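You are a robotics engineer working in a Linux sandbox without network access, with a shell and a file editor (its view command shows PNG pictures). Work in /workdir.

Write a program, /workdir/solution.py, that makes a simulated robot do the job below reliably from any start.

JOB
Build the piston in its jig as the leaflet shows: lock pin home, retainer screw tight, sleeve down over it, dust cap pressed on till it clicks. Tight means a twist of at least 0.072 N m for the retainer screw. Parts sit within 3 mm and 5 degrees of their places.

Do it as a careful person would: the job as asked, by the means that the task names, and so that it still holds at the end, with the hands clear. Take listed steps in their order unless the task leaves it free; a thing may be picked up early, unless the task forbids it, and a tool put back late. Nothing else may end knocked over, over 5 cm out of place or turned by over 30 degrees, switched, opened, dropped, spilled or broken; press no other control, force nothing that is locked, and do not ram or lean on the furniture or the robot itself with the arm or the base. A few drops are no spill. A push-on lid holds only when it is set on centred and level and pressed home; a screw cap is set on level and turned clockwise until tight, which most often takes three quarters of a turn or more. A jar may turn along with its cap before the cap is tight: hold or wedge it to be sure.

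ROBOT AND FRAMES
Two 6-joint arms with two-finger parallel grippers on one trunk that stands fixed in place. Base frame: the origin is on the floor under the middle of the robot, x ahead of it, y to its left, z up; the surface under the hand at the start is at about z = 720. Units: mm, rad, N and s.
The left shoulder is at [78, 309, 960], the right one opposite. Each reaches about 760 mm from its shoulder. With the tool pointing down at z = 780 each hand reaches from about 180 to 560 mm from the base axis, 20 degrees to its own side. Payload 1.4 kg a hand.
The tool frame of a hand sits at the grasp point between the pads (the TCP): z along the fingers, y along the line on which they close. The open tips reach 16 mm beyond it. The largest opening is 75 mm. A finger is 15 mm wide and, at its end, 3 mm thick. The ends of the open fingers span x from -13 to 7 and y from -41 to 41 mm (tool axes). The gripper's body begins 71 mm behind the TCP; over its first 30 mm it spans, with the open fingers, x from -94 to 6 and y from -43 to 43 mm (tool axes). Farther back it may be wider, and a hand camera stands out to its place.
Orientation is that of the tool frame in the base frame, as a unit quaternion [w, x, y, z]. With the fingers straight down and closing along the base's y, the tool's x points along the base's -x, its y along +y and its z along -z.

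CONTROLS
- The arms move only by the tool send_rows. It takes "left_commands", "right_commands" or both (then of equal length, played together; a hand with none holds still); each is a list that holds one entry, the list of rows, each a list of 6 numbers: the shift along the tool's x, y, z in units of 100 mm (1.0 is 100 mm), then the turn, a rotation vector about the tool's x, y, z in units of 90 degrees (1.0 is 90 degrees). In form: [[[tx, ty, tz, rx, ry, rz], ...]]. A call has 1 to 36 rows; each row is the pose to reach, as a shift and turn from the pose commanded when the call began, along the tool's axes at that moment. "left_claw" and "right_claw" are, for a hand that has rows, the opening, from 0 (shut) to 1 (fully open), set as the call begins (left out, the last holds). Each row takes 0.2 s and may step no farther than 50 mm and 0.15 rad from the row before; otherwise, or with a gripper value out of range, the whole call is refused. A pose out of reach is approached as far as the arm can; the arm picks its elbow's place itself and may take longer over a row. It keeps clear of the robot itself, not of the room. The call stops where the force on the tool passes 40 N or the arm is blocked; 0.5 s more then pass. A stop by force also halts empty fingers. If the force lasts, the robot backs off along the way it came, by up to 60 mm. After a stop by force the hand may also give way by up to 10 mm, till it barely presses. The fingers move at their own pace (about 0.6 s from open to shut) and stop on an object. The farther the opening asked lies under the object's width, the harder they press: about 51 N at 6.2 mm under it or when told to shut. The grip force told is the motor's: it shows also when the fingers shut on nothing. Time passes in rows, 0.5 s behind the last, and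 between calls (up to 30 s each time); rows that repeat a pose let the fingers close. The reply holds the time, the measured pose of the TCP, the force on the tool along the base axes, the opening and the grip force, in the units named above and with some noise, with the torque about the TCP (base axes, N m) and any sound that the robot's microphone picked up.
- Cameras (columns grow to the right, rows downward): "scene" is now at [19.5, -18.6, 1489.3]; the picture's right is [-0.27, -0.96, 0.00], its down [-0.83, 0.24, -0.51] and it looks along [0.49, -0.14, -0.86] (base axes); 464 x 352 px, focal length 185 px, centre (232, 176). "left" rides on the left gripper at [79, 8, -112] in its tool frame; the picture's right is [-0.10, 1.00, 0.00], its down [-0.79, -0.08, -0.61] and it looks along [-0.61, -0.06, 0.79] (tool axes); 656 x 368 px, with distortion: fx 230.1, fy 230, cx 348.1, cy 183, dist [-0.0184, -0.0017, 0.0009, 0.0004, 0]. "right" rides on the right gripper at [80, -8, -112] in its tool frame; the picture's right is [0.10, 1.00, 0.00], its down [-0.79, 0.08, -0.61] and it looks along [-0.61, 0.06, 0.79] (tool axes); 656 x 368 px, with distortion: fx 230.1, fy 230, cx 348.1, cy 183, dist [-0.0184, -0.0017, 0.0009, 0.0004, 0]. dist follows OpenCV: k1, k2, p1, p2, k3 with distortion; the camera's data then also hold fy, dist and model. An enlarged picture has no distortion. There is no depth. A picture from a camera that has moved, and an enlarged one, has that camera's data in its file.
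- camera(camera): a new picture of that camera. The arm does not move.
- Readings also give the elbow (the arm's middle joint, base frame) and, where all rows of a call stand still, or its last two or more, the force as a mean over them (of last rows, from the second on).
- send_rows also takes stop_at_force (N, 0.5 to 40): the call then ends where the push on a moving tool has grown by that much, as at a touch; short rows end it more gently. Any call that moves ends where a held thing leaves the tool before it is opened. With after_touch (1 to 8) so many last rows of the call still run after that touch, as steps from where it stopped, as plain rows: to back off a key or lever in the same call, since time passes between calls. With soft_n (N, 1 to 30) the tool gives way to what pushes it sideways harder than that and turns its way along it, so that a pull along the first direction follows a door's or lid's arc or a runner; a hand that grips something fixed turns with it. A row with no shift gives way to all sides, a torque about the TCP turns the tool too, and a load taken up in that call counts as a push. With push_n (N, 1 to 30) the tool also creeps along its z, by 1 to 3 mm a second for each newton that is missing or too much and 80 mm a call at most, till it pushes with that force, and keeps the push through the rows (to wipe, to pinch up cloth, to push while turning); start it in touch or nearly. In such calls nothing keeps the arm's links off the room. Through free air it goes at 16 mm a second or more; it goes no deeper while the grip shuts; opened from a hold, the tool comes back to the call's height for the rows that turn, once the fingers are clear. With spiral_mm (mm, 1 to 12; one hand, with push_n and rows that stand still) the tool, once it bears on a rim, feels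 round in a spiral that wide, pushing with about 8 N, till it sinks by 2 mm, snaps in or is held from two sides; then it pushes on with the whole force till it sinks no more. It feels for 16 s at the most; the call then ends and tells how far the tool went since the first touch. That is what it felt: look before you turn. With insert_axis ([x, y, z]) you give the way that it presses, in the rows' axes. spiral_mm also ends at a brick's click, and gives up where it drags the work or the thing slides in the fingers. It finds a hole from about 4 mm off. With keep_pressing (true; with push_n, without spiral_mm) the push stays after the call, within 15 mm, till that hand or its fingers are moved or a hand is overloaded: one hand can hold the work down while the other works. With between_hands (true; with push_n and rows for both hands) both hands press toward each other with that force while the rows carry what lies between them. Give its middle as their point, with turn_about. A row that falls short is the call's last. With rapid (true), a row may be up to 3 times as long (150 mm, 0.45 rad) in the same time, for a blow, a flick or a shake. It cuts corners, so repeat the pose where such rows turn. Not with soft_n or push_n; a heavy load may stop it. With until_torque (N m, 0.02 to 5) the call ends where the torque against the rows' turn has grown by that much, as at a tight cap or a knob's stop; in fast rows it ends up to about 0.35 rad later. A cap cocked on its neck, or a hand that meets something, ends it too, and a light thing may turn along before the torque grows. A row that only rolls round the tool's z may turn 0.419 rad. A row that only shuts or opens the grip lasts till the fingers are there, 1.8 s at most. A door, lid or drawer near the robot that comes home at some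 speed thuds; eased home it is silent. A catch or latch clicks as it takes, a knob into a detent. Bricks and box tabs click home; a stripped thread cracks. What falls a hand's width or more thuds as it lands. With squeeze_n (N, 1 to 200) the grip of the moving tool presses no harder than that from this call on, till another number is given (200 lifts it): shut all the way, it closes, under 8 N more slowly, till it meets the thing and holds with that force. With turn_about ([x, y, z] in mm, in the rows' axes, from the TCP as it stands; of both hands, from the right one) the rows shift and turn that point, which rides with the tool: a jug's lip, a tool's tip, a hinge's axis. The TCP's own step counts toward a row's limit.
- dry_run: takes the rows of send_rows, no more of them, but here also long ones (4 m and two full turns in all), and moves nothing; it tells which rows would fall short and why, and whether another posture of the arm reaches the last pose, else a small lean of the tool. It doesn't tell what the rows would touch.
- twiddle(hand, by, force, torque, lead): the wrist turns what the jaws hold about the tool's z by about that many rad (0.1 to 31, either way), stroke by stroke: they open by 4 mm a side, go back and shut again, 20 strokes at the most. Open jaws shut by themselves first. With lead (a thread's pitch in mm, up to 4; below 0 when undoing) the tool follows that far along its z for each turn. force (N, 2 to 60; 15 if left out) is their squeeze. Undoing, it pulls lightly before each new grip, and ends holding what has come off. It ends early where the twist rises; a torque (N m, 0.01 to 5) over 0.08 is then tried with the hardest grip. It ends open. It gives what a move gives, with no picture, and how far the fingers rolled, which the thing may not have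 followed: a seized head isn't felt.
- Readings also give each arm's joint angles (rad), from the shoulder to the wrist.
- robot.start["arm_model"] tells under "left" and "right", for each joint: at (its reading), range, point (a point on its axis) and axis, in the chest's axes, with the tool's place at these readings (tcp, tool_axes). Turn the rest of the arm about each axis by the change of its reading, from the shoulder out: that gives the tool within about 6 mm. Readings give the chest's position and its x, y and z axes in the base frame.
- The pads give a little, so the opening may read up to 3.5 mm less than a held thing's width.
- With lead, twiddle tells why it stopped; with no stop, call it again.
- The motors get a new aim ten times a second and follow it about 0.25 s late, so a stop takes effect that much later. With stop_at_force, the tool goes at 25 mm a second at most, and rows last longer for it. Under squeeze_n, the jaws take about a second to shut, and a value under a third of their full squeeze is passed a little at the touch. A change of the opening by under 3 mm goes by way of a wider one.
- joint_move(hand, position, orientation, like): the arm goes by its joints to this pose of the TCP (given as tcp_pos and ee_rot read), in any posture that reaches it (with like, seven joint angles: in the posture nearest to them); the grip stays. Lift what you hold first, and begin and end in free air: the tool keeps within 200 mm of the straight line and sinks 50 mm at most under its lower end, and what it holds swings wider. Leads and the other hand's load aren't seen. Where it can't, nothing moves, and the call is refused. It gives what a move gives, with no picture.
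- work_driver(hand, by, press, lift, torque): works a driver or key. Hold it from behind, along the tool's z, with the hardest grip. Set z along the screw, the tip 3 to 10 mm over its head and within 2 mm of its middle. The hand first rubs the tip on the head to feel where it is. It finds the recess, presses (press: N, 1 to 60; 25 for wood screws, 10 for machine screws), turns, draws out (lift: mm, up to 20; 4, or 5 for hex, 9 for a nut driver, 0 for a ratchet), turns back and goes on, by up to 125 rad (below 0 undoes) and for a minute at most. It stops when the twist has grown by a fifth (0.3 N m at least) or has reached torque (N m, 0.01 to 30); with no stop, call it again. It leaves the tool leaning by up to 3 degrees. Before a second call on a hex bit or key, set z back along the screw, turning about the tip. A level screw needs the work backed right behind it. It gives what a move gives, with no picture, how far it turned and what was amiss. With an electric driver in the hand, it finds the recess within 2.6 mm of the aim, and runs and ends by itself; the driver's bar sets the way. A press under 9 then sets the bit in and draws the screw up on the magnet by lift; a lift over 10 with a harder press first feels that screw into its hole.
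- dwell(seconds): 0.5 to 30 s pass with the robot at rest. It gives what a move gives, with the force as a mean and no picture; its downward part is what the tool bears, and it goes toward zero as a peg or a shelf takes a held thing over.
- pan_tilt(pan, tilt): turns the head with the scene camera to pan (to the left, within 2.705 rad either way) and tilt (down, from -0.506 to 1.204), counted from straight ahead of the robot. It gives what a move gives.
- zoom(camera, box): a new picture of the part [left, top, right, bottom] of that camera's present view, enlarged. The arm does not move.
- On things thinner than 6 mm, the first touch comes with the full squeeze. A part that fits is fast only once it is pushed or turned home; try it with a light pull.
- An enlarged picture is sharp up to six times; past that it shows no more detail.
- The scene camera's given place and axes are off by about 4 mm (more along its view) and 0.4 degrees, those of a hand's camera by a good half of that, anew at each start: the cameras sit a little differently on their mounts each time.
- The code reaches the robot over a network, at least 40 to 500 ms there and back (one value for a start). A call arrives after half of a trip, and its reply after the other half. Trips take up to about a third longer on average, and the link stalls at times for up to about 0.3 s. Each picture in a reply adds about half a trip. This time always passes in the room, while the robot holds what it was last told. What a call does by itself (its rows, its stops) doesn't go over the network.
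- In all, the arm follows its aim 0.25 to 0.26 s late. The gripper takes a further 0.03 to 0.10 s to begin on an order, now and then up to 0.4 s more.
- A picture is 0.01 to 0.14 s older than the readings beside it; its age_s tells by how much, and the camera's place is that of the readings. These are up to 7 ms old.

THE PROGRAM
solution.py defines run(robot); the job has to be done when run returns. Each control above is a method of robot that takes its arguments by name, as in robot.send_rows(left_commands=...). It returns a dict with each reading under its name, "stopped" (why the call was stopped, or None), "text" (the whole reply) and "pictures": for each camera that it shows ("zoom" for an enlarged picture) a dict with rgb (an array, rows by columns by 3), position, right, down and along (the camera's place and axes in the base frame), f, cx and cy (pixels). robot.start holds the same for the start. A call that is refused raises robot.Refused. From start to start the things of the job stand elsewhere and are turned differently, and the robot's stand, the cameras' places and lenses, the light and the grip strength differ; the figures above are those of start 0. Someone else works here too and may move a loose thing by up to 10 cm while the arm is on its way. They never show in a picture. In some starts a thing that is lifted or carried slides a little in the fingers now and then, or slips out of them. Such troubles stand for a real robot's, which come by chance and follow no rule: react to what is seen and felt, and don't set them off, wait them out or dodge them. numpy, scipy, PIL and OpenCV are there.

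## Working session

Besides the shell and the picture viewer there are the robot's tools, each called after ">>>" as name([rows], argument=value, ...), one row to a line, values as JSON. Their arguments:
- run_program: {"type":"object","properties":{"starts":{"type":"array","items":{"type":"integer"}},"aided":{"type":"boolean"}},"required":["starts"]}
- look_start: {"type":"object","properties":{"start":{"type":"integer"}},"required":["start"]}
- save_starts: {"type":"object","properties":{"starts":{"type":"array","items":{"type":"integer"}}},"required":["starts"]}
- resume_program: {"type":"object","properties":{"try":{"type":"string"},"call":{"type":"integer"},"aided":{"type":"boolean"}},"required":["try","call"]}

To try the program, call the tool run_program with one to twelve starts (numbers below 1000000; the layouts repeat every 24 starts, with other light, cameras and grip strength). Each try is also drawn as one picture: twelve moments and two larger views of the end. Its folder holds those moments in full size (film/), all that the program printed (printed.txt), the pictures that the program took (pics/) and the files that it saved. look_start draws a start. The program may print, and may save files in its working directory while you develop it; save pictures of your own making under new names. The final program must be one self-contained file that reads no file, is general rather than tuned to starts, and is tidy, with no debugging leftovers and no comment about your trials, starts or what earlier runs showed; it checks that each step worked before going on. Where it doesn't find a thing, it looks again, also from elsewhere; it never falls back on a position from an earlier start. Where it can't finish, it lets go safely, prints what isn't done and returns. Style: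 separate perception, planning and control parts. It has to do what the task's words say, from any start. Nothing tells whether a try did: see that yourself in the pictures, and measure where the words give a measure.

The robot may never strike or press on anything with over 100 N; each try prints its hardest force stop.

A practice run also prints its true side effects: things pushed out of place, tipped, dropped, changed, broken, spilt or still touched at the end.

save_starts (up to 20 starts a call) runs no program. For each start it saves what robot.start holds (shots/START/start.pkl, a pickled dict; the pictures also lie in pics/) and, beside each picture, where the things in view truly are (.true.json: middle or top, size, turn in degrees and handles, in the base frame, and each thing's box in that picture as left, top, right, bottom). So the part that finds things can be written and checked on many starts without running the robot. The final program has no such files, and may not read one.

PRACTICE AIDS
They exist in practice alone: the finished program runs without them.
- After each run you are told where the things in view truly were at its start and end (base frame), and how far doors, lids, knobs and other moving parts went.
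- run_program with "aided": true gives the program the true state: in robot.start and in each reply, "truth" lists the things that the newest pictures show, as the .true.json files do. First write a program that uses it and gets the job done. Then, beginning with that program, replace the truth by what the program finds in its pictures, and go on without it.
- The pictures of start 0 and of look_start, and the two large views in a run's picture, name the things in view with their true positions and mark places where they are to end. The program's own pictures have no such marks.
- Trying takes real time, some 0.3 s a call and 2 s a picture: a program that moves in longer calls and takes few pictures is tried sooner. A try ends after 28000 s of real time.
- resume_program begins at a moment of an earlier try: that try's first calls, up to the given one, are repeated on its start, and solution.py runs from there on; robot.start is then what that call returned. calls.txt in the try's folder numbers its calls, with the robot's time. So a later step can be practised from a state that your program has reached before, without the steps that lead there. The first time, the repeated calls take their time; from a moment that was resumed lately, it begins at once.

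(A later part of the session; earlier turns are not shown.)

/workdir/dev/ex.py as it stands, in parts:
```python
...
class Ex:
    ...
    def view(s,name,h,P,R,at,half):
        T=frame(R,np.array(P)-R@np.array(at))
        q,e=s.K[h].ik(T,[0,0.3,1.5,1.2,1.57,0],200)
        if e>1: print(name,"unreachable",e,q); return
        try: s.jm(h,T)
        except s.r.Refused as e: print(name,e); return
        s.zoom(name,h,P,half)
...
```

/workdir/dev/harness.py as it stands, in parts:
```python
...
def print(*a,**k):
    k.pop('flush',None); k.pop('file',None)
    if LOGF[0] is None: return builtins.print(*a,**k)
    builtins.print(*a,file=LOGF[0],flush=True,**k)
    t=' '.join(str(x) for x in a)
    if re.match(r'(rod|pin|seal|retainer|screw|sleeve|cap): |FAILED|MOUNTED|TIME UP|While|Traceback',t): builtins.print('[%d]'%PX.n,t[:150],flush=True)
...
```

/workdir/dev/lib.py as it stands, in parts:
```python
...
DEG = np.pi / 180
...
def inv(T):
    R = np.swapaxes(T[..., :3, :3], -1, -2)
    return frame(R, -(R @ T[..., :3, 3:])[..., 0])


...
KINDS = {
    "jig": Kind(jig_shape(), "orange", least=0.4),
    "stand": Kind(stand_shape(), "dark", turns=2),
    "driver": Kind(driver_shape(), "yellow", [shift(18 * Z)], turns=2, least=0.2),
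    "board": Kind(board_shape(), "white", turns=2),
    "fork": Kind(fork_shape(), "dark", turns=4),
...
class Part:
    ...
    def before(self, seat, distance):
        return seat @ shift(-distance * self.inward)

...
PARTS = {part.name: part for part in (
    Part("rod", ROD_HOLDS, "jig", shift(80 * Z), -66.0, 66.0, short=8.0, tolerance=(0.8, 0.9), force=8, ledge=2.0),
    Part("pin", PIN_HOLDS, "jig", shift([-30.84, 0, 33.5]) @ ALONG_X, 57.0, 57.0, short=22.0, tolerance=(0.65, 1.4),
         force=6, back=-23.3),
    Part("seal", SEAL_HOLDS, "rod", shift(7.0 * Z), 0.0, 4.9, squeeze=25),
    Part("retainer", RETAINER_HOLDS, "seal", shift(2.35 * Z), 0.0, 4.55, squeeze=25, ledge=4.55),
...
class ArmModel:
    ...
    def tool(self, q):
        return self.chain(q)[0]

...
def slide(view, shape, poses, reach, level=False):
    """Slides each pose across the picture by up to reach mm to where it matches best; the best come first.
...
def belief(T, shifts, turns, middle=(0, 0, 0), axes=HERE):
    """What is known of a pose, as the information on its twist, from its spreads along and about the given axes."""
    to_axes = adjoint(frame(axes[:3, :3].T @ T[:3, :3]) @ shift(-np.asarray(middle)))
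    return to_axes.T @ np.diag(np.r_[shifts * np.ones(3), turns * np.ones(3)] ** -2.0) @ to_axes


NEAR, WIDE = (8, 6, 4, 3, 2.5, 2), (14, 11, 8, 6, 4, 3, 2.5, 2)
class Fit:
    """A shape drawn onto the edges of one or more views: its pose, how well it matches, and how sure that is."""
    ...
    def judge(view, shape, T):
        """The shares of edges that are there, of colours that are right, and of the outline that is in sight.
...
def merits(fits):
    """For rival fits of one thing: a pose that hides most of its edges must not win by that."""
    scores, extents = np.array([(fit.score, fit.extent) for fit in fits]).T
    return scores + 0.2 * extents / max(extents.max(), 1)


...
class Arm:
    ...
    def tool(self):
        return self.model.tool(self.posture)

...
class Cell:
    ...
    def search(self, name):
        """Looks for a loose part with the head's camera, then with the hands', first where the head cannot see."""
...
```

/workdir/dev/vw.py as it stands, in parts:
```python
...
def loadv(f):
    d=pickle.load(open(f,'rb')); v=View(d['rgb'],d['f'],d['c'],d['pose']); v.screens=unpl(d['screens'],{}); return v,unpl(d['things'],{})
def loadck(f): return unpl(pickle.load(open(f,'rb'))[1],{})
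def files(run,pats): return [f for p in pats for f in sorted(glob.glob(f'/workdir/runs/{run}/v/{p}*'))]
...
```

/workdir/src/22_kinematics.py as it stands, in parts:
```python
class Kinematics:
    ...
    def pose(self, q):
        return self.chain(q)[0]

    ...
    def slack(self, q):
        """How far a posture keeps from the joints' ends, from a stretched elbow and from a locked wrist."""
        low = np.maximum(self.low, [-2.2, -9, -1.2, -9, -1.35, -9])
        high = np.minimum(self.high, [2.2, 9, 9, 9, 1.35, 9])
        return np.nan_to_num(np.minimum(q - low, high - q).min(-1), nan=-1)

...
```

```bash
cd /workdir/dev; cat ../src/22_kinematics.py; cat > t81.py <<'E'
from vw import *
c=loadck('/workdir/runs/041_start128/ck_woken.pkl'); L,R=c.arms
rows=[l.split() for l in open('/workdir/runs/041_start128/lag.txt')]
for i,r in enumerate(rows[:45]):
    x=np.array(r[2:],float).reshape(7,6); a=L if r[0]=='left' else R
    if i>17: print(i,r[0][0],r[1][:6],'q',np.round(x[0]/DEG,1),'aim-q',np.round((x[1]-x[0])/DEG,1),'slack %.2f %.2f'%(a.kinematics.slack(x[0]),a.kinematics.slack(x[1])),a.model.tool(x[0])[:3,3].round())
print({k:(v[:3,3].round(),) for k,v in c.bench.poses.items()}); print([ (p.pose[:3,3],p.half) for p in c.bench.shapes['leaflet'].prisms], c.bench.poses['leaflet'])
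E
python3 t81.py; ls ../runs/030* ../runs/028_start2 | head -30
```

```text
class Kinematics:
    """One arm as its motors know it. Angles count from the posture with the upper arm up and the tool down."""

    JOINTS = [0, 1, 3, 4, 5, 6]
    REST = np.array([0, 0, 1, 1, 1, 0]) * np.pi / 2
    AXES = np.array([Z, Y, Y, Y, X, Z])

    def __init__(self, model, chest):
        at, span, points, axes = (np.array(model[k])[self.JOINTS] for k in ("at", "range", "point", "axis"))
        T = chest
        for i in range(6):
            axis, point = unit(axes[i]), points[i].copy()
            axes[i], points[i] = T[:3, :3] @ axis, place(T, point)
            T = T @ shift(point) @ spin(axis, self.REST[i] - at[i]) @ shift(-point)
        self.sign = np.sign(np.sum(axes * self.AXES, 1))
        self.low, self.high = np.sort(self.sign[:, None] * (span - self.REST[:, None]), 1).T
        wrist = np.array([points[5, 0], 0, points[4, 2]])
        self.base = points[0] * [1, 1, 0]
        self.links = np.diff([self.base, *points[1:4], wrist], axis=0) * [1, 0, 1]
        self.reach = (place(T, model["tcp"]) - wrist) * [-1, 0, -1]

    def from_readings(self, joints):
        return self.sign * (np.array(joints)[self.JOINTS] - self.REST)

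    def to_readings(self, q):
        return np.insert(self.sign * q + self.REST, 2, 0).tolist()

    def chain(self, q):
        """The tool's pose, and each joint's axis and a point on it; q may be a stack of postures."""
        q = np.asarray(q, float)
        R, p = np.eye(3), self.base + np.zeros(q.shape[:-1] + (3,))
        axes, points = [], []
        for i in range(6):
            R = R @ rotation(q[..., i, None] * self.AXES[i])
            axes.append(R @ self.AXES[i])
            points.append(p)
            if i < 4:
                p = p + R @ self.links[i]
        R = R @ DOWN[:3, :3]
        return frame(R, p + R @ self.reach), np.stack(axes, -2), np.stack(points, -2)

    def pose(self, q):
        return self.chain(q)[0]

    def jacobian(self, q, point=(0, 0, 0)):
        """Shift of a point of the tool and turn of the tool (rows) for a turn of each joint (columns)."""
        T, axes, points = self.chain(q)
        return np.vstack([np.cross(axes, place(T, point) - points).T, axes.T])

    def solve(self, T):
        """The posture for a pose or for a stack of poses; NaN where the arm is too short."""
        R = T[..., :3, :3]
        wrist = T[..., :3, 3] - R @ self.reach - self.base
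        swing = bearing(wrist)
        R = rotation(-swing[..., None] * Z) @ R @ DOWN[:3, :3]
        pitch = np.arctan2(R[..., 0, 2], R[..., 2, 2])
        yaw, roll = -np.arcsin(np.clip(R[..., 1, 2], -1, 1)), np.arctan2(R[..., 1, 0], R[..., 1, 1])
        shoulder, upper, fore, neck = self.links[:, 2] + 1j * self.links[:, 0]
        span = wrist[..., 2] + 1j * norm(wrist[..., :2], axis=-1) - shoulder - neck * np.exp(1j * pitch)
        cosine = (abs(span) ** 2 - abs(upper) ** 2 - abs(fore) ** 2) / (2 * abs(upper * fore))
        elbow = np.arccos(np.where(abs(cosine) < 1, cosine, np.nan)) - np.angle(fore / upper)
        with np.errstate(invalid="ignore"):
            lift = np.angle(span / (upper + fore * np.exp(1j * elbow)))
        return np.stack([swing, lift, elbow, wrap(pitch - lift - elbow), yaw, roll], -1)

    def slack(self, q):
        """How far a posture keeps from the joints' ends, from a stretched elbow and from a locked wrist."""
        low = np.maximum(self.low, [-2.2, -9, -1.2, -9, -1.35, -9])
        high = np.minimum(self.high, [2.2, 9, 9, 9, 1.35, 9])
        return np.nan_to_num(np.minimum(q - low, high - q).min(-1), nan=-1)

    def nearest(self, q, T, weights=(12, 12, 12, 1200, 1200, 1200), trust=1500):
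        """Joint angles refined by a reading of the tool's pose, which is finer than their own."""
        A, weights = self.pose(q), np.array(weights)
        miss = np.r_[T[:3, 3] - A[:3, 3], rotation_vector(T[:3, :3] @ A[:3, :3].T)] * weights
        J = self.jacobian(q) * weights[:, None]
        return q + np.linalg.solve(J.T @ J + np.eye(6) * trust ** 2, J.T @ miss)
18 l follow q [-34.7  66.3 -39.1 -32.5 -28.7  95.9] aim-q [-0.2  1.6 -1.  -0.4 -1.1  1. ] slack 0.39 0.37 [426. -94. 802.]
19 l follow q [-34.6  68.  -35.4 -36.9 -29.3  93.6] aim-q [ 0.   1.2  0.4 -0.6 -0.9 -0.8] slack 0.43 0.44 [419. -89. 774.]
20 l follow q [-34.6  70.  -37.4 -38.2 -28.9  94.4] aim-q [-0.   0.8  0.5 -1.5  0.8  0.6] slack 0.41 0.40 [426. -93. 764.]
21 l follow q [-33.9  70.7 -36.6 -40.8 -30.1  93.5] aim-q [ 0.5  1.7  0.7 -0.7 -1.4 -0.8] slack 0.43 0.44 [430. -92. 758.]
22 l follow q [-34.6  70.4 -60.9 -50.3 -48.5 -37.9] aim-q [-0.4  0.3  0.2 -2.3  0.5  0.6] slack 0.14 0.14 [ 515. -142.  880.]
23 r follow q [  2.5  16.   45.7 -95.7  16.5 -75.6] aim-q [ 0.2  0.9  0.7 -1.2  1.  -1. ] slack 0.69 0.67 [ 419. -196.  850.]
24 l follow q [-35.1  65.8 -48.5 -61.1 -46.3 -35.5] aim-q [-0.6 -2.6  0.6 -2.6  0.8  1.8] slack 0.35 0.37 [ 516. -144.  868.]
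25 l follow q [-35.2  65.6 -48.3 -61.3 -46.2 -35.4] aim-q [-0.8 -3.5 -0.4 -2.9  0.1  2.6] slack 0.36 0.35 [ 516. -145.  869.]
26 l follow q [-35.3  65.1 -47.4 -61.9 -45.8 -35.4] aim-q [-0.7 -3.8 -1.6 -2.3 -0.3  3.4] slack 0.37 0.35 [ 515. -145.  870.]
27 l follow q [-35.2  64.8 -47.1 -61.9 -45.8 -35.4] aim-q [-0.2 -4.  -3.   0.2 -1.7  3.8] slack 0.38 0.33 [ 515. -144.  871.]
28 l follow q [-35.7  65.  -48.3 -60.2 -44.3 -36. ] aim-q [-0.3 -4.2 -3.  -1.5 -3.2  5.2] slack 0.36 0.30 [ 514. -145.  871.]
29 l follow q [-39.9  36.1 -11.  -78.6  -8.9 -21. ] aim-q [-0.5 -2.   1.2 -1.3  1.   0.9] slack 1.01 1.03 [507. -84. 938.]
30 r follow q [ -0.7  33.7   8.1 -73.4  30.9 -36.4] aim-q [ 0.4  1.1 -0.9  0.9 -0.2 -0.5] slack 0.81 0.81 [ 516. -201.  881.]
31 l follow q [ 32.5   0.4  11.5 -11.7   0.5 -33.1] aim-q [ 0.7 -1.2  0.6  0.8  0.6 -1. ] slack 0.17 0.16 [241. 446. 995.]
32 r follow q [-32.8   0.9  11.3 -12.3   0.5  32.6] aim-q [-0.4 -0.8  0.5  0.7 -0.8  1.1] slack 0.18 0.17 [ 242. -459.  993.]
33 l follow q [-54.   52.9 -20.2 -79.    6.2 -25.9] aim-q [-0.2  1.9 -1.5 -1.4  0.7  0.4] slack 0.85 0.82 [ 451. -168.  836.]
34 r follow q [-12.8  37.4  23.9 -89.1  45.5 -23.9] aim-q [ 0.4  1.   0.6 -1.5  1.1 -1. ] slack 0.56 0.54 [ 465. -266.  818.]
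35 l follow q [ 33.    0.8  11.1 -12.1  -0.5 -33.3] aim-q [ 0.4 -1.   0.6  0.6 -0.6 -0.6] slack 0.18 0.16 [245. 447. 994.]
36 r follow q [-32.9   1.   11.2 -12.6   0.2  32.7] aim-q [-0.3 -0.8 -1.1  1.  -0.9  1. ] slack 0.19 0.17 [ 243. -461.  993.]
37 r follow q [  50.4   46.1   -5.9  -27.1   -2.  -100.7] aim-q [ 0.1  1.3 -1.2 -0.1 -0.5 -1. ] slack 0.30 0.28 [266.  36. 793.]
38 r follow q [  50.5   47.6   -3.3  -29.9   -0.8 -102. ] aim-q [ 0.5  1.5 -0.1 -0.1  0.7 -0.8] slack 0.28 0.27 [258.  32. 774.]
39 r follow q [  50.6   49.7   -2.7  -32.8   -1.3 -102. ] aim-q [ 0.6  1.3  0.4 -0.4 -0.7  0.1] slack 0.28 0.28 [259.  32. 756.]
40 r follow q [  50.6   50.3   -0.3  -35.6   -1.2 -102.5] aim-q [ 0.2  1.5 -0.2  0.1  0.1 -0.9] slack 0.27 0.25 [255.  27. 743.]
41 r follow q [ 23.3  37.6  17.7 -65.7  -6.9 -23.6] aim-q [-0.5  0.9 -0.6 -0.8 -0.2  0.6] slack 1.11 1.13 [ 397. -150.  762.]
42 l follow q [ -29.8   48.5   15.5 -124.   -46.5  -50.7] aim-q [-0.2  1.4  0.7 -1.7 -1.  -0.7] slack 0.54 0.52 [489. -56. 801.]
43 r follow q [ 20.9  44.2   4.2 -50.8  -3.  -21.7] aim-q [-0.3  1.2 -1.1  0.9  0.5  0.7] slack 0.85 0.84 [ 406. -153.  765.]
44 r nudge q [ 21.   44.2   4.3 -51.8  -3.7 -22. ] aim-q [-0.   0.  -0.1 -0.2 -0.7  0.7] slack 0.87 0.87 [ 410. -153.  765.]
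{'leaflet': (array([726., -65., 720.]),), 'jig': (array([ 515., -151.,  720.]),), 'stand': (array([ 593., -400.,  720.]),), 'driver': (array([ 590., -400.,  739.]),), 'board': (array([ 477., -406.,  720.]),), 'fork': (array([577.,  49., 720.]),), 'rest': (array([463.,   9., 720.]),), 'cap': (array([342., 226., 720.]),), 'sleeve': (array([602., -61., 720.]),), 'seal': (array([ 483., -382.,  742.]),), 'retainer': (array([ 464., -459.,  741.]),), 'pin': (array([266.,  16., 731.]),), 'rod': (array([420., -97., 745.]),), 'screw': (array([ 509., -248.,  732.]),)}
[(array([ 17. ,   0. , 147.5]), array([ 23.  , 219.84, 152.5 ]))] [[  0.99   0.1    0.1  725.98]
 [ -0.1    1.    -0.01 -64.95]
 [ -0.1    0.     1.   720.  ]
 [  0.     0.     0.     1.  ]]
../runs/028_start2:
calls.txt
ck_pin.pkl
ck_rod.pkl
ck_woken.pkl
film.png
lag.txt
printed.txt
solution.py
v

../runs/030_start25:
calls.txt
ck_pin.pkl
ck_retainer.pkl
ck_rod.pkl
ck_seal.pkl
ck_woken.pkl
film.png
lag.txt
printed.txt
solution.py
v

../runs/030_start26:
calls.txt
ck_pin.pkl
ck_retainer.pkl
ck_rod.pkl
ck_seal.pkl
```

```bash
cd /workdir; cat src/30_vision.py | sed -n 1,289p; cat src/00_head.py
```

```text
# ======================================================================================================
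# Perception
# ======================================================================================================

# colour: typical RGB, spread of the hue, spread of the brightness (both on a log scale)
COLOURS = {
    "mat": ((51, 83, 63), 0.09, 0.8),
    "orange": ((135, 72, 40), 0.2, 0.6),
    "blue": ((52, 60, 78), 0.12, 0.7),
    "red": ((145, 25, 30), 0.3, 0.7),
    "brown": ((72, 48, 30), 0.15, 0.6),
    "yellow": ((165, 125, 12), 0.3, 0.7),
    "white": ((165, 163, 160), 0.1, 0.3),
    "grey": ((120, 121, 121), 0.1, 0.45),
    "dark": ((42, 48, 43), 0.1, 0.5),
}
WAYS = 12
CHANNEL = {name: WAYS + i for i, name in enumerate([*COLOURS, "metal"])}


def log_colour(rgb):
    level = np.log(np.asarray(rgb, np.float32) + 25)
    brightness = level.mean(-1, keepdims=True)
    return brightness, level - brightness


def white_balance(rgb):
    """Gains for red, green and blue that give the mat in a picture its typical hue."""
    green = log_colour(rgb)[1][..., 1] > 0.12
    gains = np.divide(COLOURS["mat"][0], np.median(rgb[green], 0)) if green.mean() > 0.02 else np.ones(3)
    return gains / gains.mean()


def likeness(rgb, colour):
    """How much each pixel looks like that colour, from 0 to 1."""
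    if colour == "metal":
        return 1 - likeness(rgb, "mat") - np.minimum(likeness(rgb, "red"), 1 - likeness(rgb, "mat"))
    typical, hue_spread, spread = COLOURS[colour]
    (brightness, hue), (level, shade) = log_colour(rgb), log_colour(typical)
    return np.exp(-0.5 * (((hue - shade) ** 2).sum(-1) / hue_spread ** 2 + ((brightness - level)[..., 0] / spread) ** 2))


class View:
    """An undistorted picture and the pose of its camera (x right, y down, z ahead).

    screens are the things that may stand in the way, and dull marks the pixels that are of no interest to a search.
    """

    def __init__(self, rgb, focal, centre, pose):
        self.rgb, self.focal, self.centre, self.pose = rgb, focal, np.array(centre) - 0.5, pose
        self.size = np.array(rgb.shape[1::-1])
        brightness, hue = log_colour(cv2.GaussianBlur(rgb.astype(np.float32), (0, 0), 0.9))
        self.image = np.ascontiguousarray(brightness + 2 * hue)
        self.screens, self.dull = [], np.zeros(rgb.shape[:2], np.uint8)
        self.maps = {}

    @property
    def eye(self):
        return self.pose[:3, 3]

    def pixels(self, local):
        return self.centre + self.focal * local[..., :2] / np.maximum(local[..., 2:], 1)

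    def project(self, points):
        return self.pixels((points - self.eye) @ self.pose[:3, :3])

    def inside(self, uv, border=2):
        return ((uv > border) & (uv < self.size - 1 - border)).all(-1)

    def depth(self, points):
        return (points - self.eye) @ self.pose[:3, 2]

    def ray(self, uv):
        flat = (np.asarray(uv, float) - self.centre) / self.focal
        return unit(flat @ self.pose[:3, :2].T + self.pose[:3, 2])

    def at_height(self, uv, z):
        ray = self.ray(uv)
        return self.eye + ray * (z - self.eye[2]) / np.minimum(ray[..., 2:], -0.02)

    def around(self, point, radius):
        """The part of the picture that shows a ball; None if it is out of sight."""
        uv, half = self.project(point), radius * self.focal / max(self.depth(point), radius)
        low, high = np.maximum(uv - half, 0).astype(int), np.minimum(uv + half, self.size).astype(int)
        if self.depth(point) < 30 or (high - low).min() < 16:
            return None
        window = np.s_[low[1]:high[1], low[0]:high[0]]
        part = View(self.rgb[window], self.focal, self.centre + 0.5 - low, self.pose)
        part.dull = self.dull[window]
        part.screens = [(shape, T) for shape, T in self.screens if part.silhouette([(shape, T)], 4).any()]
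        return part

    def screened(self, points, but=None):
        hidden = np.zeros(len(points), bool)
        for shape, T in self.screens:
            if shape is not but:
                back = inv(T)
                hidden |= shape.hides(place(back, self.eye), place(back, points))
        return hidden

    def silhouette(self, things, scale=1):
        mask = np.zeros(np.round(self.size[::-1] / scale).astype(int), np.uint8)
        for shape, T in things:
            for hull in shape.hulls:
                corners = place(T, hull.corners)
                if self.depth(corners).min() > 5:
                    outline = np.clip(self.project(corners) / scale, -9999, 9999).round().astype(np.int32)
                    cv2.fillConvexPoly(mask, cv2.convexHull(outline), 1)
        return mask

    def outline(self, shape, T):
        """The edge points of a shape that face the camera: point, pixel, normal, weight, and whether in sight."""
        M = inv(self.pose) @ T
        eye = inv(M)[:3, 3]
        rows = shape.edges(eye)
        local = place(M, rows[:, :3])
        uv = self.pixels(local)
        run = self.pixels(local + 0.1 * rows[:, 3:6] @ M[:3, :3].T) - uv
        keep = (rows[:, 6] > 0) & (local[:, 2] > 20) & (norm(run, axis=1) * local[:, 2] / self.focal > 0.02)
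        keep &= ~shape.hides(eye, rows[:, :3])
        points, uv = rows[keep, :3], uv[keep]
        in_sight = self.inside(uv) & ~self.screened(place(T, points), shape)
        return points, uv, unit(run[keep, ::-1]) * [-1, 1], rows[keep, 6], in_sight

    def spots(self, shape, T):
        """The pixels and colours of the coloured surfaces that are in sight."""
        points = place(T, shape.spots)
        uv = self.project(points)
        keep = ~shape.hides(place(inv(T), self.eye), shape.spots) & self.inside(uv) & ~self.screened(points, shape)
        return uv[keep], np.array(shape.spot_colours, str)[keep]

    def ribs(self, shape, T):
        """How clearly a thread, given by its radius and six heights a turn, shows in its place: 0 to about 0.4."""
        radius, heights = shape.thread
        eye = place(inv(T), self.eye)
        lines = ring(radius, 0, 5, bearing(eye) + np.array([-1, 1]))
        points = (lines[:, None] + np.outer(heights, Z)).reshape(-1, 3)
        uv = self.project(place(T, points))
        in_sight = self.inside(uv) & ~self.screened(place(T, points), shape) & ~shape.hides(eye, points)
        level = cv2.remap(self.image, np.float32(uv).reshape(5, -1, 2), None, cv2.INTER_LINEAR).mean(2)
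        taper = np.hanning(21) / 10
        level, in_sight = (sliding_window_view(a.reshape(5, -1), 21, 1) for a in (level, in_sight))
        level = level - level @ taper[:, None]
        share = 2 * abs(level @ (taper * np.exp(1j * np.pi * np.arange(21) / 3))) ** 2 / (level ** 2 @ taper + 5e-5)
        return np.mean((share - 0.1) * in_sight[..., 4:-4].all(2))

    def seek(self, uv, normals, reach):
        """For each pixel: how far along its normal the likeliest edge lies, and how strong it is."""
        steps = np.arange(-np.ceil(reach) - 2, np.ceil(reach) + 2.1, 0.5)
        profile = 0
        for aside in (-1.5, 0, 1.5):
            at = (uv + aside * normals[:, ::-1] * [1, -1])[:, None] + steps[:, None] * normals[:, None]
            profile += cv2.remap(self.image, at.astype(np.float32), None, cv2.INTER_LINEAR, None, cv2.BORDER_REPLICATE)
        slope = norm(profile[:, 2:] - profile[:, :-2], axis=2) / 3
        before, middle, after, steps = slope[:, :-2], slope[:, 1:-1], slope[:, 2:], steps[2:-2]
        merit = np.sqrt(np.minimum(middle, 0.25)) * np.exp(-(steps / reach) ** 2) * (middle >= after) * (middle > before)
        best = np.arange(len(uv)), merit.argmax(1)
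        a, b, c = before[best], middle[best], after[best]
        between_steps = np.clip(0.5 * (a - c) / np.minimum(a - 2 * b + c, -1e-9), -0.5, 0.5)
        return steps[best[1]] + 0.5 * between_steps, b * (merit[best] > 0)

    def evidence(self, scale):
        """Coarse maps, one for edges of each direction and one for each colour."""
        if scale not in self.maps:
            size = tuple(np.round(self.size / scale).astype(int))
            image, rgb, dull = (cv2.resize(a, size, interpolation=cv2.INTER_AREA) for a in (self.image, self.rgb, self.dull))
            gx, gy = cv2.Sobel(image, -1, 1, 0) / 8, cv2.Sobel(image, -1, 0, 1) / 8
            xx, yy, xy = (gx * gx).sum(2), (gy * gy).sum(2), (gx * gy).sum(2)
            maps = []
            for a in np.arange(WAYS) * np.pi / WAYS:
                across = np.maximum(np.cos(a) ** 2 * xx + np.sin(a) ** 2 * yy + np.sin(2 * a) * xy, 0)
                clean = np.maximum(np.sqrt(across) - np.sqrt(np.maximum(xx + yy - across, 0)), 0)
                maps.append(cv2.dilate(np.float32(clean / (clean + 0.04)), np.ones((2, 2), np.uint8)))
            self.maps[scale] = np.float32((maps + [likeness(rgb, colour) for colour in CHANNEL]) * (1 - 0.8 * dull))
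        return self.maps[scale]


def grown(mask, pixels):
    return cv2.dilate(np.uint8(mask), np.ones((2 * pixels + 1,) * 2))


def slide(view, shape, poses, reach, level=False):
    """Slides each pose across the picture by up to reach mm to where it matches best; the best come first.

    With level, a pose keeps its height.
    """
    middle = shape.skin.mean(0)
    density = view.focal / max(np.median(view.depth(place(poses, middle))), 30)
    scale = int(np.clip(round(density * shape.gap * 0.8), 1, 8))
    span = int(np.ceil(min(reach * density / scale, 60)))
    pad = 2 * span + 1
    maps = np.pad(view.evidence(scale), ((0, 0), (pad, pad), (pad, pad)), constant_values=0.15)
    windows = sliding_window_view(maps, (pad, pad), (1, 2))
    found = []
    for T in poses:
        _, uv, normals, weights, in_sight = view.outline(shape, T)
        spots, colours = view.spots(shape, T)
        if in_sight.sum() < 10:
            continue
        unseen = weights[~in_sight].sum() / weights.sum()
        some = np.flatnonzero(in_sight)[::1 + in_sight.sum() // 160]
        channels = np.r_[np.round(bearing(normals[some]) * WAYS / np.pi) % WAYS, [CHANNEL[c] for c in colours]]
        shares = np.r_[weights[some] / weights[some].sum(), np.full(len(spots), 0.35 / max(len(spots), 1))]
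        cells = np.round((np.vstack([uv[some], spots]) + 0.5) / scale).astype(int) + span + 1
        scores = np.tensordot(shares.astype(np.float32), windows[channels.astype(int), cells[:, 1], cells[:, 0]], 1)
        centre = place(T, middle)
        pixel = view.project(centre) + (np.array(np.unravel_index(scores.argmax(), scores.shape)[::-1]) - span) * scale
        goal = view.at_height(pixel, centre[2]) if level else view.eye + view.ray(pixel) * norm(centre - view.eye)
        found.append((scores.max() * (1 - 0.4 * unseen), shift(goal - centre) @ T))
    return [T for _, T in sorted(found, key=lambda item: -item[0])]


def belief(T, shifts, turns, middle=(0, 0, 0), axes=HERE):
    """What is known of a pose, as the information on its twist, from its spreads along and about the given axes."""
    to_axes = adjoint(frame(axes[:3, :3].T @ T[:3, :3]) @ shift(-np.asarray(middle)))
    return to_axes.T @ np.diag(np.r_[shifts * np.ones(3), turns * np.ones(3)] ** -2.0) @ to_axes


NEAR, WIDE = (8, 6, 4, 3, 2.5, 2), (14, 11, 8, 6, 4, 3, 2.5, 2)


class Fit:
    """A shape drawn onto the edges of one or more views: its pose, how well it matches, and how sure that is."""

    def __init__(self, views, shape, T, prior, reaches=NEAR, anchor=None):
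        self.anchor = T if anchor is None else anchor
        self.information = np.zeros((6, 6))
        for reach in reaches:
            matches = [m for m in (self.match(view, shape, T, reach) for view in views) if m]
            for _ in range(2):
                terms = [self.normal_equations(T, reach, *m) for m in matches]
                self.information = sum((t[0] for t in terms), np.zeros((6, 6)))
                pull = sum(t[1] for t in terms) - prior @ untwist(inv(self.anchor) @ T)
                T = T @ twist(np.linalg.solve(self.information + prior, pull))
        self.pose = T
        verdicts = np.array([self.judge(view, shape, T) for view in views])
        (self.edges, self.colour, self.seen, self.extent), self.worst = verdicts.mean(0), verdicts[:, 0].min()
        self.ribs = np.mean([view.ribs(shape, T) for view in views]) if shape.thread else 0.0
        self.score = self.edges * (0.4 + 0.6 * self.colour) * (0.6 + 0.4 * self.seen) + 0.5 * self.ribs

    @staticmethod
    def match(view, shape, T, reach):
        points, uv, normals, weights, ok = view.outline(shape, T)
        if ok.sum() >= 5:
            offsets, strength = view.seek(uv[ok], normals[ok], reach)
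            weights = weights[ok] * strength / (strength + 0.04)
            return view, points[ok], uv[ok] + offsets[:, None] * normals[ok], normals[ok], weights

    @staticmethod
    def normal_equations(T, reach, view, points, pixels, normals, weights):
        M = inv(view.pose) @ T
        local = place(M, points)
        miss = ((pixels - view.pixels(local)) * normals).sum(1)
        lever = np.c_[normals, -(normals * local[:, :2]).sum(1) / local[:, 2]] * view.focal / local[:, 2:] @ M[:3, :3]
        J = np.c_[lever, np.cross(points, lever)]
        weights = 0.25 * weights / (1 + (miss / (0.35 * reach)) ** 2) ** 2
        return J.T @ (J * weights[:, None]), J.T @ (weights * miss)

    @staticmethod
    def judge(view, shape, T):
        """The shares of edges that are there, of colours that are right, and of the outline that is in sight.

        Last comes the length (mm) of the edges found, less a part of those missed; edges that show as one count once.
        """
        _, uv, normals, weights, ok = view.outline(shape, T)
        if ok.sum() < 10:
            return 0, 0, 0, 0
        uv, normals, density = uv[ok], normals[ok], view.focal / max(view.depth(T[:3, 3]), 30)
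        offsets, strength = view.seek(uv, normals, 2.5)
        found = strength / (strength + 0.02) * np.exp(-0.5 * (offsets / np.clip(0.2 * density, 0.7, 1.5)) ** 2)
        apart = uv[:, None] - uv
        across = (apart * normals[:, None]).sum(2)
        crowd = np.exp(-(across / 2.5) ** 2 - np.pi * (apart ** 2).sum(2) / (2 * shape.gap * density) ** 2)
        extent = 2 * shape.gap * np.sum((found - 0.3 * np.minimum(weights[ok], 1)) / crowd.sum(1))
        spots, colours = view.spots(shape, T)
        rgb = view.rgb[tuple(spots.round().astype(int).T[::-1])]
        right = [np.minimum(1, 2 * likeness(rgb[colours == c], c)).sum() for c in set(colours)]
        seen = weights[ok].sum() / weights.sum()
        return np.average(found, weights=weights[ok]), (sum(right) + 0.5) / (len(spots) + 1), seen, extent


def best_fit(fits):
    return max(fits, key=lambda fit: fit.score, default=None)


def merits(fits):
    """For rival fits of one thing: a pose that hides most of its edges must not win by that."""
    scores, extents = np.array([(fit.score, fit.extent) for fit in fits]).T
    return scores + 0.2 * extents / max(extents.max(), 1)
"""Builds the sleeved piston in its jig, in the order of the leaflet.

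The file has five parts: geometry, models, perception, planning and control; the job itself comes last.
Lengths are in mm and angles in rad. The world frame is the base frame, set true on the jig.
"""
import contextlib
import functools
import itertools

import cv2
import numpy as np
from numpy.lib.stride_tricks import sliding_window_view
from scipy.sparse.csgraph import dijkstra
from scipy.spatial import ConvexHull
from scipy.spatial.transform import Rotation


class Trouble(Exception):
    """A step did not work and may be tried again."""


class NoWay(Trouble):
    """No free way leads to a posture."""


class Stopped(Trouble):
    """The robot has cut a move short."""
```

```bash
cd /workdir; grep -h "inspect" runs/0[23]*/printed.txt 2>/dev/null | grep score | awk '{print $4,$6}' | sort | awk '{a[$1]=a[$1]" "$2} END {for (k in a) print k, a[k]}'; ls runs/*/v/*done_* | sed -E 's/.*done_([a-z]+)_.*/\1/' | sort | uniq -c; ls -d runs/*/v/*done_rod* | cut -d/ -f2 | uniq -c | tr '\n' ' '; grep -E "inspect seal" runs/041_start128/log.txt | cut -c1-170; grep -E "PIN|push|inspect" runs/041_start131/log.txt | cut -c1-170; sed -n '/^def jig_shape/,/^def /p;/^def rod_shape/,/^def /p' src/21_things.py
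```

```text
rod  0.32 0.33 0.35 0.36 0.37 0.38 0.38 0.40 0.40 0.40 0.40 0.41 0.42 0.42 0.43 0.43 0.44 0.44 0.48 0.55
cap  0.34 0.35 0.36 0.38 0.38 0.38 0.39 0.39 0.39 0.39 0.39 0.39 0.40 0.40 0.40 0.41 0.41 0.41 0.41 0.41 0.43 0.43 0.43 0.43 0.44 0.44 0.44 0.44 0.45 0.47
retainer  0.54 0.55 0.55 0.55 0.56 0.57 0.58 0.58 0.58 0.59 0.60 0.60 0.62 0.62 0.63 0.64 0.65 0.67
pin  0.11 0.27 0.33 0.33 0.33 0.34 0.34 0.34 0.34 0.34 0.34 0.34 0.35 0.36 0.36 0.36 0.37 0.37 0.37 0.37 0.37 0.38 0.38 0.38 0.38 0.38 0.38 0.38 0.39 0.39 0.39 0.40 0.40 0.40 0.40 0.40 0.40 0.41 0.41 0.41 0.41 0.42 0.42 0.43
seal  0.46 0.48 0.49 0.49 0.49 0.50 0.50 0.52 0.52 0.53 0.54 0.54 0.55 0.55 0.55 0.57 0.59 0.61 0.65
screw  0.31 0.31 0.36 0.39 0.41 0.43 0.44 0.46 0.46 0.47 0.47 0.48 0.49 0.50 0.50 0.50 0.50 0.51 0.51 0.52 0.52 0.53 0.53 0.53 0.54 0.54 0.54 0.54 0.55 0.55 0.55 0.55 0.55 0.56 0.56 0.56 0.56 0.57 0.57 0.58 0.58 0.58 0.59 0.59 0.59 0.60 0.60 0.61
sleeve  0.43 0.48 0.49 0.50 0.50 0.50 0.51 0.52 0.55 0.60 0.62
    128 cap
    232 pin
     80 retainer
    100 rod
    203 screw
    120 seal
     48 sleeve
      4 020_start0       4 022_start0       4 025_start0       4 026_start0       2 026_start3       4 026_start6       4 026_start9       4 027_start1       4 027_start10       4 027_start4       4 027_start9       4 028_start1       4 028_start10       4 028_start2       4 028_start4       4 030_start25       4 030_start26       2 030_start27       4 030_start29       4 030_start30       4 030_start31       4 030_start32       4 030_start35       8 041_start128       4 041_start131 [438 952s] inspect seal score 0.43 edges 0.56 worst 0.37 col 0.72 [-1.74 -1.54 -5.77 -0.08 -0.31 50.45] misfit [-5.77  2.32  0.31]
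[505 1063s] inspect seal score 0.39 edges 0.49 worst 0.39 col 0.74 [-0.87  0.19 -6.33 -0.24 -0.49 60.5 ] misfit [-6.33  0.9   0.52]
[522 1104s] inspect seal score 0.16 edges 0.49 worst 0.49 col 0.06 [ -0.08   0.06 -15.61  -0.12  -1.12  60.15] misfit [inf inf inf]
[662 1389s] inspect seal score 0.35 edges 0.47 worst 0.39 col 0.66 [-0.28  1.38 -6.38 -0.15 -1.1  50.03] misfit [-6.38  1.41  1.07]
[724 1499s] inspect seal score 0.33 edges 0.38 worst 0.30 col 0.81 [ 2.19 -3.23 -1.31 -2.05  2.29 39.38] misfit [-1.31  3.9   3.01]
[813 1647s] inspect seal score 0.53 edges 0.64 worst 0.58 col 0.84 [-1.06  0.37 -7.03  0.49 -0.16 -9.72] misfit [-7.03  1.12  0.52]
[868 1740s] inspect seal score 0.50 edges 0.67 worst 0.59 col 0.82 [-0.48  0.67 -7.43 -0.04 -0.6  40.23] misfit [-7.43  0.83  0.59]
[941 1873s] inspect seal score 0.50 edges 0.59 worst 0.59 col 0.88 [  -0.26    0.05   -6.92    0.4    -0.81 -158.76] misfit [-6.92  0.27  0.64]
[193 388s] inspect rod score 0.39 edges 0.52 worst 0.46 col 0.87 [ -0.29  -0.29   0.5    0.01  -0.08 179.9 ] misfit [0.5  0.41 0.05]
[271 537s] inspect pin score 0.36 edges 0.42 worst 0.33 col 0.92 [  0.99   0.82 -22.7    0.28  -0.83   0.02] misfit [22.7   1.29  0.88]
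[271 537s] PIN misfit [22.7   1.29  0.02] tight False
[271 537s] push left cost 5.0 z [ 0.87 -0.18 -0.46] y [ 0.42 -0.22  0.88] lever [0.94]
[298 601s] inspect pin score 0.44 edges 0.54 worst 0.52 col 0.90 [ 0.18 -0.68 -0.19 -0.29  1.39  0.02] misfit [0.19 0.7  1.42]
[298 601s] PIN after [0.19 0.7  0.02]
[345 669s] inspect seal score 0.59 edges 0.63 worst 0.52 col 0.90 [  -0.94   -0.12    0.49   -0.18    0.26 -160.01] misfit [0.49 0.94 0.23]
[392 738s] inspect retainer score 0.67 edges 0.81 worst 0.81 col 0.79 [  0.11   0.4    0.52  -0.08   0.23 -10.11] misfit [0.52 0.41 0.24]
[442 812s] inspect screw score 0.64 edges 0.67 worst 0.65 col 0.98 [ 0.11  0.15  5.21 -0.97  0.66  0.01] misfit [5.21 0.18 1.17]
[659 1316s] inspect screw score 0.64 edges 0.73 worst 0.71 col 0.98 [ 0.03  0.46 -0.48  0.12  0.45 -0.  ] misfit [-0.48  0.46  0.47]
[665 1329s] inspect pin score 0.38 edges 0.47 worst 0.43 col 0.88 [-0.1   0.75 -0.46  0.84 -2.02  0.02] misfit [0.46 0.75 2.18]
[665 1329s] PIN misfit [0.46 0.75 0.04] tight True
[665 1329s] push left cost 4.7 z [ 0.95 -0.13 -0.29] y [0.32 0.32 0.89] lever [0.81]
[690 1394s] inspect pin score 0.37 edges 0.45 worst 0.41 col 0.89 [-0.03 -0.51 -0.37  1.38 -1.63  0.03] misfit [0.37 0.51 2.14]
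[690 1394s] PIN after [0.37 0.51 0.04]
[752 1492s] inspect sleeve score 0.53 edges 0.54 worst 0.46 col 0.96 [ -0.8    0.41   0.71  -0.06   0.14 -69.96] misfit [0.71 0.9  0.14]
[799 1570s] inspect cap score 0.41 edges 0.47 worst 0.36 col 0.82 [0.15 0.35 1.02 0.42 0.04 9.13] misfit [1.02 0.38 0.42]
[799 1570s] push right cost 1.6 z [ 0.33  0.12 -0.94] y [-0.32  0.95  0.  ] lever [0.34]
[823 1629s] inspect cap score 0.40 edges 0.50 worst 0.47 col 0.73 [-0.28 -0.34  1.31 -0.15  0.73  9.11] misfit [1.31 0.44 0.75]
def jig_shape():
    """From the foot of the post; the pin's hole faces -x and the slot runs along y."""
    s = Shape(3.0)
    s.block([-62.5, -65.5, 0], [50.6, 65.5, 10.1], "orange", 6, (0.3, 0, 1))
    s.block([-30.84, -34.96, 10.1], [30.84, 34.96, 57.7], "blue")
    for x in (-59.8, -48):
        s.line([x, -33, 10.1], [x, 33, 10.1])
    for y in (-33, 33):
        s.line([-59.8, y, 10.1], [-48, y, 10.1])
    for radius in (9.17, 5.36):
        s.circle(radius, -30.84, 1.5, shift(33.5 * Z) @ ALONG_X)
    s.drum(23.75, 57.7, 80, rims=(0, 0))
    for middle, z in itertools.product((0, np.pi), (57.7, 80)):
        s.circle(23.75, z, arc=(middle - 1.15, middle + 1.15))
    for x in (-7.74, 7.74):
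        s.line([x, -19, 80], [x, 19, 80])
    return s


def rod_shape(disc=23.55, thick=7.0, boss=8.4, top=11.9, drop=46.4, eye=19.6, half=6.1, race=13.2, hub=8.2,
def rod_shape(disc=23.55, thick=7.0, boss=8.4, top=11.9, drop=46.4, eye=19.6, half=6.1, race=13.2, hub=8.2,
              bore=6.0, wide=9.9, narrow=5.7, bend=8.0, web=4.1, tap=2.9):
    """From the underside of the disc, z toward the boss, x along the eye's bore."""
    s, bearing_rings = Shape(), Shape()
    s.drum(disc, 0, thick, "metal", bore=8)
    s.drum(boss, thick, top, rims=(0.5, 1))
    s.circle(tap, top)
    E = shift(-drop * Z) @ ALONG_X
    s.drum(eye, -half, half, "metal", T=E, bore=6)
    for x in (-half, half):
        for radius, weight in ((race, 1), (hub, 1), (bore, 0.5)):
            bearing_rings.circle(radius, x, weight, E)
    s.faint = bearing_rings.edge_rows, X
    side = [(wide, 0), (wide, -bend), (narrow, 18.5 - drop)]
    for x, y in itertools.product((-web, web), (-1, 1)):
        for (y0, z0), (y1, z1) in zip(side, side[1:]):
            s.line([x, y * y0, z0], [x, y * y1, z1])
    s.hulls.append(Hull([[x, y * w, z] for x in (-web, web) for y in (-1, 1) for w, z in side]))
    s.prisms.append(Prism(shift(-14 * Z), [web, wide, 14]))
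    return s


def pin_shape(shaft=5.15, length=57.0, point=4.15, knob=11.25, back=23.3, chamfer=1.5, face=10.0):
```

```bash
cd /workdir/dev; cat > t82.py <<'E'
from vw import *
import re
part=PARTS['rod']; kind=KINDS['rod']; J=KINDS['jig'].shape
def through(view,T,jig):
    keep=view.screens; view.screens=[s for s in keep if s[0] is not kind.shape]
    a=Fit.judge(view,J,jig)[3]; view.screens=view.screens+[(kind.shape,T)]; b=Fit.judge(view,J,jig)[3]; view.screens=keep
    return a-b
def at_seat(views,jig):
    home=jig@part.seat
    starts=np.array([home,part.before(home,8)]); starts=[*starts,*(s for v in views for s in slide(v,kind.shape,starts,8)[:2])]
    fits=[Fit(views,kind.shape,s,belief(s,1.5,.04),WIDE) for s in starts]
    f=fits[np.argmax(merits(fits))]
    return 'score %.2f extent %3.0f hidden %3.0f off %s'%(f.score,f.extent,np.mean([through(v,f.pose,jig) for v in views]),(inv(home)@f.pose)[:3,3].round(1))
for run in sorted({f.split('/')[3] for f in glob.glob('/workdir/runs/0[234]*/v/*done_rod*')})[3:]:
    out=[]
    for pat in ('done_rod','me_rod'):
        fs=files(run,['*'+pat]); c=re.search(r'_c\d+_',fs[-1 if pat[0]=='d' else 0]).group(); fs=[f for f in fs if c in f][1::2]
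        try:
            vs=[loadv(f) for f in fs]; jig=vs[0][1][0][1]
            for v,_ in vs: v.screens=[s for s in v.screens if hasattr(s[0],'shells') or s[0] in [k.shape for k in KINDS.values()]]
            out.append(at_seat([v for v,_ in vs],jig))
        except Exception as e: out.append(repr(e)[:50])
    print(run,' | '.join(out),flush=True)
E
python3 t82.py
```

```text
026_start0 score 0.44 extent  59 hidden -11 off [0.2 0.3 0. ] | score 0.24 extent   6 hidden  21 off [-0.5 -2.4 -3. ]
026_start3 score 0.56 extent  83 hidden -34 off [ 0.7 -0.3 -0. ] | score 0.23 extent -17 hidden -27 off [ 0.1 -0.7 -0. ]
026_start6 score 0.39 extent  60 hidden -18 off [-0.9 -0.7  0.2] | score 0.24 extent   5 hidden  24 off [ 0.1  3.2 -4.7]
026_start9 score 0.42 extent  52 hidden -13 off [ 0.3 -0.4  0.2] | score 0.25 extent  11 hidden  18 off [-1.3 -0.1 -1.7]
027_start1 score 0.43 extent  70 hidden -12 off [-0.5  0.1  0.3] | score 0.23 extent  10 hidden  26 off [ 0.2 -0.  -0.1]
027_start10 score 0.33 extent  42 hidden -10 off [-1.  -0.4  0.3] | score 0.25 extent  10 hidden  14 off [0.5 0.4 0.3]
027_start4 score 0.37 extent  58 hidden -20 off [0.3 0.1 0.3] | score 0.29 extent  20 hidden  19 off [-0.1 -0.9 -5.3]
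027_start9 score 0.35 extent  48 hidden -17 off [-0.  -0.7 -0.2] | score 0.25 extent  16 hidden   3 off [-0.5  0.1  0.4]
028_start1 score 0.42 extent  70 hidden -16 off [0.  0.6 0.1] | score 0.26 extent  20 hidden  20 off [-0.4  0.1  1.1]
028_start10 score 0.40 extent  57 hidden -17 off [ 0.7 -0.9  0.4] | score 0.25 extent  16 hidden  27 off [-0.7  0.5 -3.5]
028_start2 score 0.33 extent  50 hidden -16 off [ 0.4 -0.8 -0.2] | score 0.22 extent   8 hidden  11 off [-0.2  1.  -0.4]
028_start4 score 0.37 extent  63 hidden -17 off [-0.   0.   0.3] | score 0.23 extent   7 hidden  28 off [ 0.5 -2.9 -4.7]
030_start25 score 0.43 extent  73 hidden -15 off [-0.3 -0.2  0.4] | score 0.23 extent   5 hidden   8 off [-0.  -0.3  0.2]
030_start26 score 0.45 extent  75 hidden  -6 off [-0.3 -0.3  0.2] | score 0.29 extent  23 hidden  35 off [-0.9  0.2 -6.3]
030_start27 score 0.55 extent  67 hidden -35 off [ 0.6  0.4 -0.3] | score 0.23 extent -20 hidden -30 off [-0.3 10.3  9. ]
030_start29 score 0.44 extent  61 hidden -19 off [ 0.3 -0.   0.4] | score 0.25 extent   7 hidden  13 off [-0.5 -1.  -0.2]
030_start30 score 0.39 extent  56 hidden -11 off [-0.  -0.1  0.4] | score 0.27 extent  13 hidden  25 off [-0.3  0.8 -6.1]
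030_start31 score 0.41 extent  62 hidden -13 off [-0.7  0.4  0.3] | score 0.25 extent  10 hidden  38 off [-2.   1.7 -3.4]
030_start32 score 0.40 extent  61 hidden -13 off [-0.4  0.   0.1] | score 0.36 extent  30 hidden  -6 off [-0.4  0.1  4.7]
030_start35 score 0.44 extent  73 hidden -16 off [ 0.  -0.2  0. ] | score 0.27 extent  13 hidden  34 off [-1.  -1.2 -3.6]
041_start128 score 0.23 extent  17 hidden  34 off [-0.3  0.3 -0.5] | score 0.23 extent   8 hidden  34 off [-2.4  0.2 -4.8]
041_start131 score 0.39 extent  65 hidden -16 off [-0.3 -0.3  0.5] | score 0.31 extent  26 hidden  31 off [-0.5  0.1 -6.4]
```

```bash
cd /workdir/dev; cat > t83.py <<'E'
from vw import *
import re
def gain(views,fit,shape,under):
    def total(extra):
        out=[]
        for v in views:
            keep=v.screens; v.screens=keep+extra; out.append(sum(Fit.judge(v,s,T)[3] for s,T in under)); v.screens=keep
        return np.mean(out)
    return fit.extent+total([(shape,fit.pose)])-total([])
order=list(PARTS)
for name in sys.argv[1:]:
    part=PARTS[name]; kind=KINDS[name]; prev=order[order.index(name)-1] if name!='seal' else 'rod'
    for pat in ('done_'+name,'done_'+prev,'me_'+name):
        res=[]
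        for run in sorted({f.split('/')[3] for f in glob.glob(f'/workdir/runs/0[234]*/v/*{pat}*') if f.split('/')[3]>'026'}):
            fs=files(run,['*'+pat]); c=re.search(r'_c\d+_',fs[-1 if pat[0]=='d' else 0]).group(); fs=[f for f in fs if c in f][1::2]
            ck=f'/workdir/runs/{run}/ck_{prev}.pkl'
            if not glob.glob(ck) or run=='041_start128': continue
            b=loadck(ck).bench; views=[loadv(f)[0] for f in fs]
            for v in views:
                v.screens=[s for s in v.screens if s[0] is not kind.shape or pat[0]=='m']
                if pat[0]=='m':
                    import copy; v.screens=[(copy.copy(s),T) if s is kind.shape else (s,T) for s,T in v.screens]
            under=[(s,T) for s,T in views[0].screens if s is KINDS[part.on].shape]
            if not under: continue
            home=under[0][1]@part.seat
            starts=np.array([home,part.before(home,part.short)]); starts=[*starts,*(s for v in views for s in slide(v,kind.shape,starts,8)[:2])]
            fits=[Fit(views,kind.shape,s,belief(s,1.5,.04),WIDE) for s in starts]; f=fits[np.argmax(merits(fits))]
            res.append('%.2f/%.0f/%.0f'%(f.score,f.extent,gain(views,f,kind.shape,under)))
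        print(name,'r %.0f'%kind.radius,pat,' '.join(sorted(res)),flush=True)
E
(python3 t83.py seal screw cap > /tmp/o1.txt 2>&1 &) ; python3 t83.py pin retainer sleeve; sleep 5; cat /tmp/o1.txt
```

```text
pin r 40 done_pin 0.28/21/32 0.34/29/38 0.35/28/43 0.35/32/42 0.36/28/37 0.38/31/44 0.39/32/39 0.41/35/45 0.41/35/47 0.41/40/52 0.41/40/56 0.41/42/54 0.42/35/44 0.42/35/45 0.42/37/49 0.42/42/53 0.42/42/56 0.42/45/58 0.43/48/62 0.44/51/62
pin r 40 done_rod 0.04/-1/-2 0.04/4/0 0.05/2/1 0.05/6/5 0.06/2/1 0.06/2/2 0.06/4/-3 0.08/-1/0 0.08/-2/-2 0.08/0/-1 0.08/3/-23 0.09/-2/-21 0.09/2/4 0.09/6/-1 0.10/-1/-11 0.11/-0/-23 0.11/3/-7 0.13/1/-15 0.14/17/15 0.15/9/8 0.28/12/-0
pin r 40 me_pin 0.07/10/10 0.09/-0/-9 0.10/9/8 0.11/-1/-6 0.12/3/1 0.13/10/6 0.14/10/-2 0.14/11/-1 0.14/8/-7 0.15/3/-22 0.15/4/-23 0.16/13/10 0.16/4/-15 0.16/7/-13 0.16/8/-7 0.17/13/5 0.17/5/-3 0.17/7/-26 0.18/9/4 0.20/15/8
retainer r 22 done_retainer 0.54/77/88 0.57/107/118 0.57/108/116 0.58/110/116 0.58/94/118 0.59/108/120 0.61/115/131 0.61/118/131 0.61/121/141 0.61/122/132 0.64/121/137 0.64/126/147 0.65/118/130 0.65/120/140 0.66/131/144 0.67/133/158 0.68/126/142 0.69/140/164 0.71/146/163
retainer r 22 done_seal 0.16/21/21 0.18/18/10 0.19/24/19 0.19/32/24 0.19/34/31 0.20/34/35 0.20/35/35 0.20/36/37 0.20/38/31 0.20/40/44 0.21/31/31 0.21/33/20 0.21/38/36 0.22/41/39 0.22/42/40 0.22/44/46 0.23/46/46 0.24/27/27 0.25/42/39 0.25/43/44
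retainer r 22 me_retainer 0.08/25/25 0.13/9/4 0.15/13/3 0.15/15/17 0.16/18/12 0.16/20/11 0.17/14/13 0.17/15/10 0.18/15/6 0.18/27/24 0.19/15/7 0.19/21/13 0.19/22/20 0.20/23/24 0.20/25/23 0.20/35/23 0.20/35/33 0.21/31/29 0.22/31/30
sleeve r 39 done_sleeve 0.45/135/161 0.49/122/147 0.49/131/160 0.50/135/161 0.52/140/171 0.54/149/175
sleeve r 39 done_screw 0.15/-1/-28 0.15/-2/-26 0.17/22/-14 0.18/17/17 0.18/4/-26 0.18/8/-36 0.19/12/-3
sleeve r 39 me_sleeve 0.16/-1/-18 0.17/18/13 0.18/8/-60 0.19/15/0 0.19/15/2 0.19/18/12
seal r 25 done_seal 0.49/96/95 0.52/110/101 0.53/112/97 0.53/99/89 0.54/99/88 0.55/102/90 0.55/115/107 0.55/120/106 0.56/111/100 0.57/114/109 0.57/120/110 0.58/122/109 0.60/130/119 0.60/132/127 0.60/143/132 0.61/128/123 0.63/148/137 0.65/141/135 0.65/143/135 0.65/145/138
seal r 25 done_rod 0.07/-18/-26 0.09/-11/-11 0.10/-14/-7 0.10/-21/-15 0.10/-9/-6 0.10/3/3 0.11/-8/-5 0.11/12/14 0.12/-5/1 0.12/11/11 0.12/9/18 0.13/-2/5 0.13/-22/-23 0.13/-8/-2 0.15/11/13 0.15/14/13 0.15/19/18 0.15/3/8 0.15/7/13 0.16/24/24 0.21/-1/10
seal r 25 me_seal 0.11/11/8 0.15/21/18 0.15/22/20 0.15/23/23 0.15/8/8 0.16/18/14 0.16/22/23 0.16/27/26 0.16/30/26 0.17/28/35 0.17/32/31 0.17/32/32 0.17/34/31 0.17/35/29 0.17/38/39 0.18/34/35 0.18/38/37 0.19/37/36 0.20/33/30 0.20/39/36
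screw r 8 done_screw 0.31/7/3 0.48/20/21 0.49/21/19 0.49/23/23 0.50/21/18 0.51/25/22 0.53/26/23 0.55/22/23 0.56/25/23 0.56/27/25 0.56/28/24 0.61/31/28 0.64/33/32
screw r 8 done_retainer 0.16/7/7 0.19/7/7 0.23/5/3 0.24/5/5 0.25/4/3 0.25/5/5 0.25/5/6 0.25/7/4 0.26/5/5 0.27/6/6 0.28/7/7 0.29/6/5 0.29/7/9 0.33/8/5 0.34/9/7 0.37/10/10
screw r 8 me_screw 0.25/6/5 0.25/7/4 0.26/8/8 0.27/5/3 0.27/6/3 0.28/6/6 0.28/8/8 0.29/7/3 0.32/10/8 0.32/9/5 0.34/10/10 0.34/8/5 0.39/7/7
cap r 30 done_cap 0.34/76/107 0.36/68/89 0.39/75/121 0.40/101/123 0.42/102/135 0.43/89/111
cap r 30 done_sleeve 0.11/13/37 0.11/6/10 0.13/28/30 0.13/29/28 0.14/25/18 0.14/41/28
cap r 30 me_cap 0.11/7/16 0.15/26/14 0.15/33/27 0.16/35/4 0.16/46/37 0.17/34/33
```

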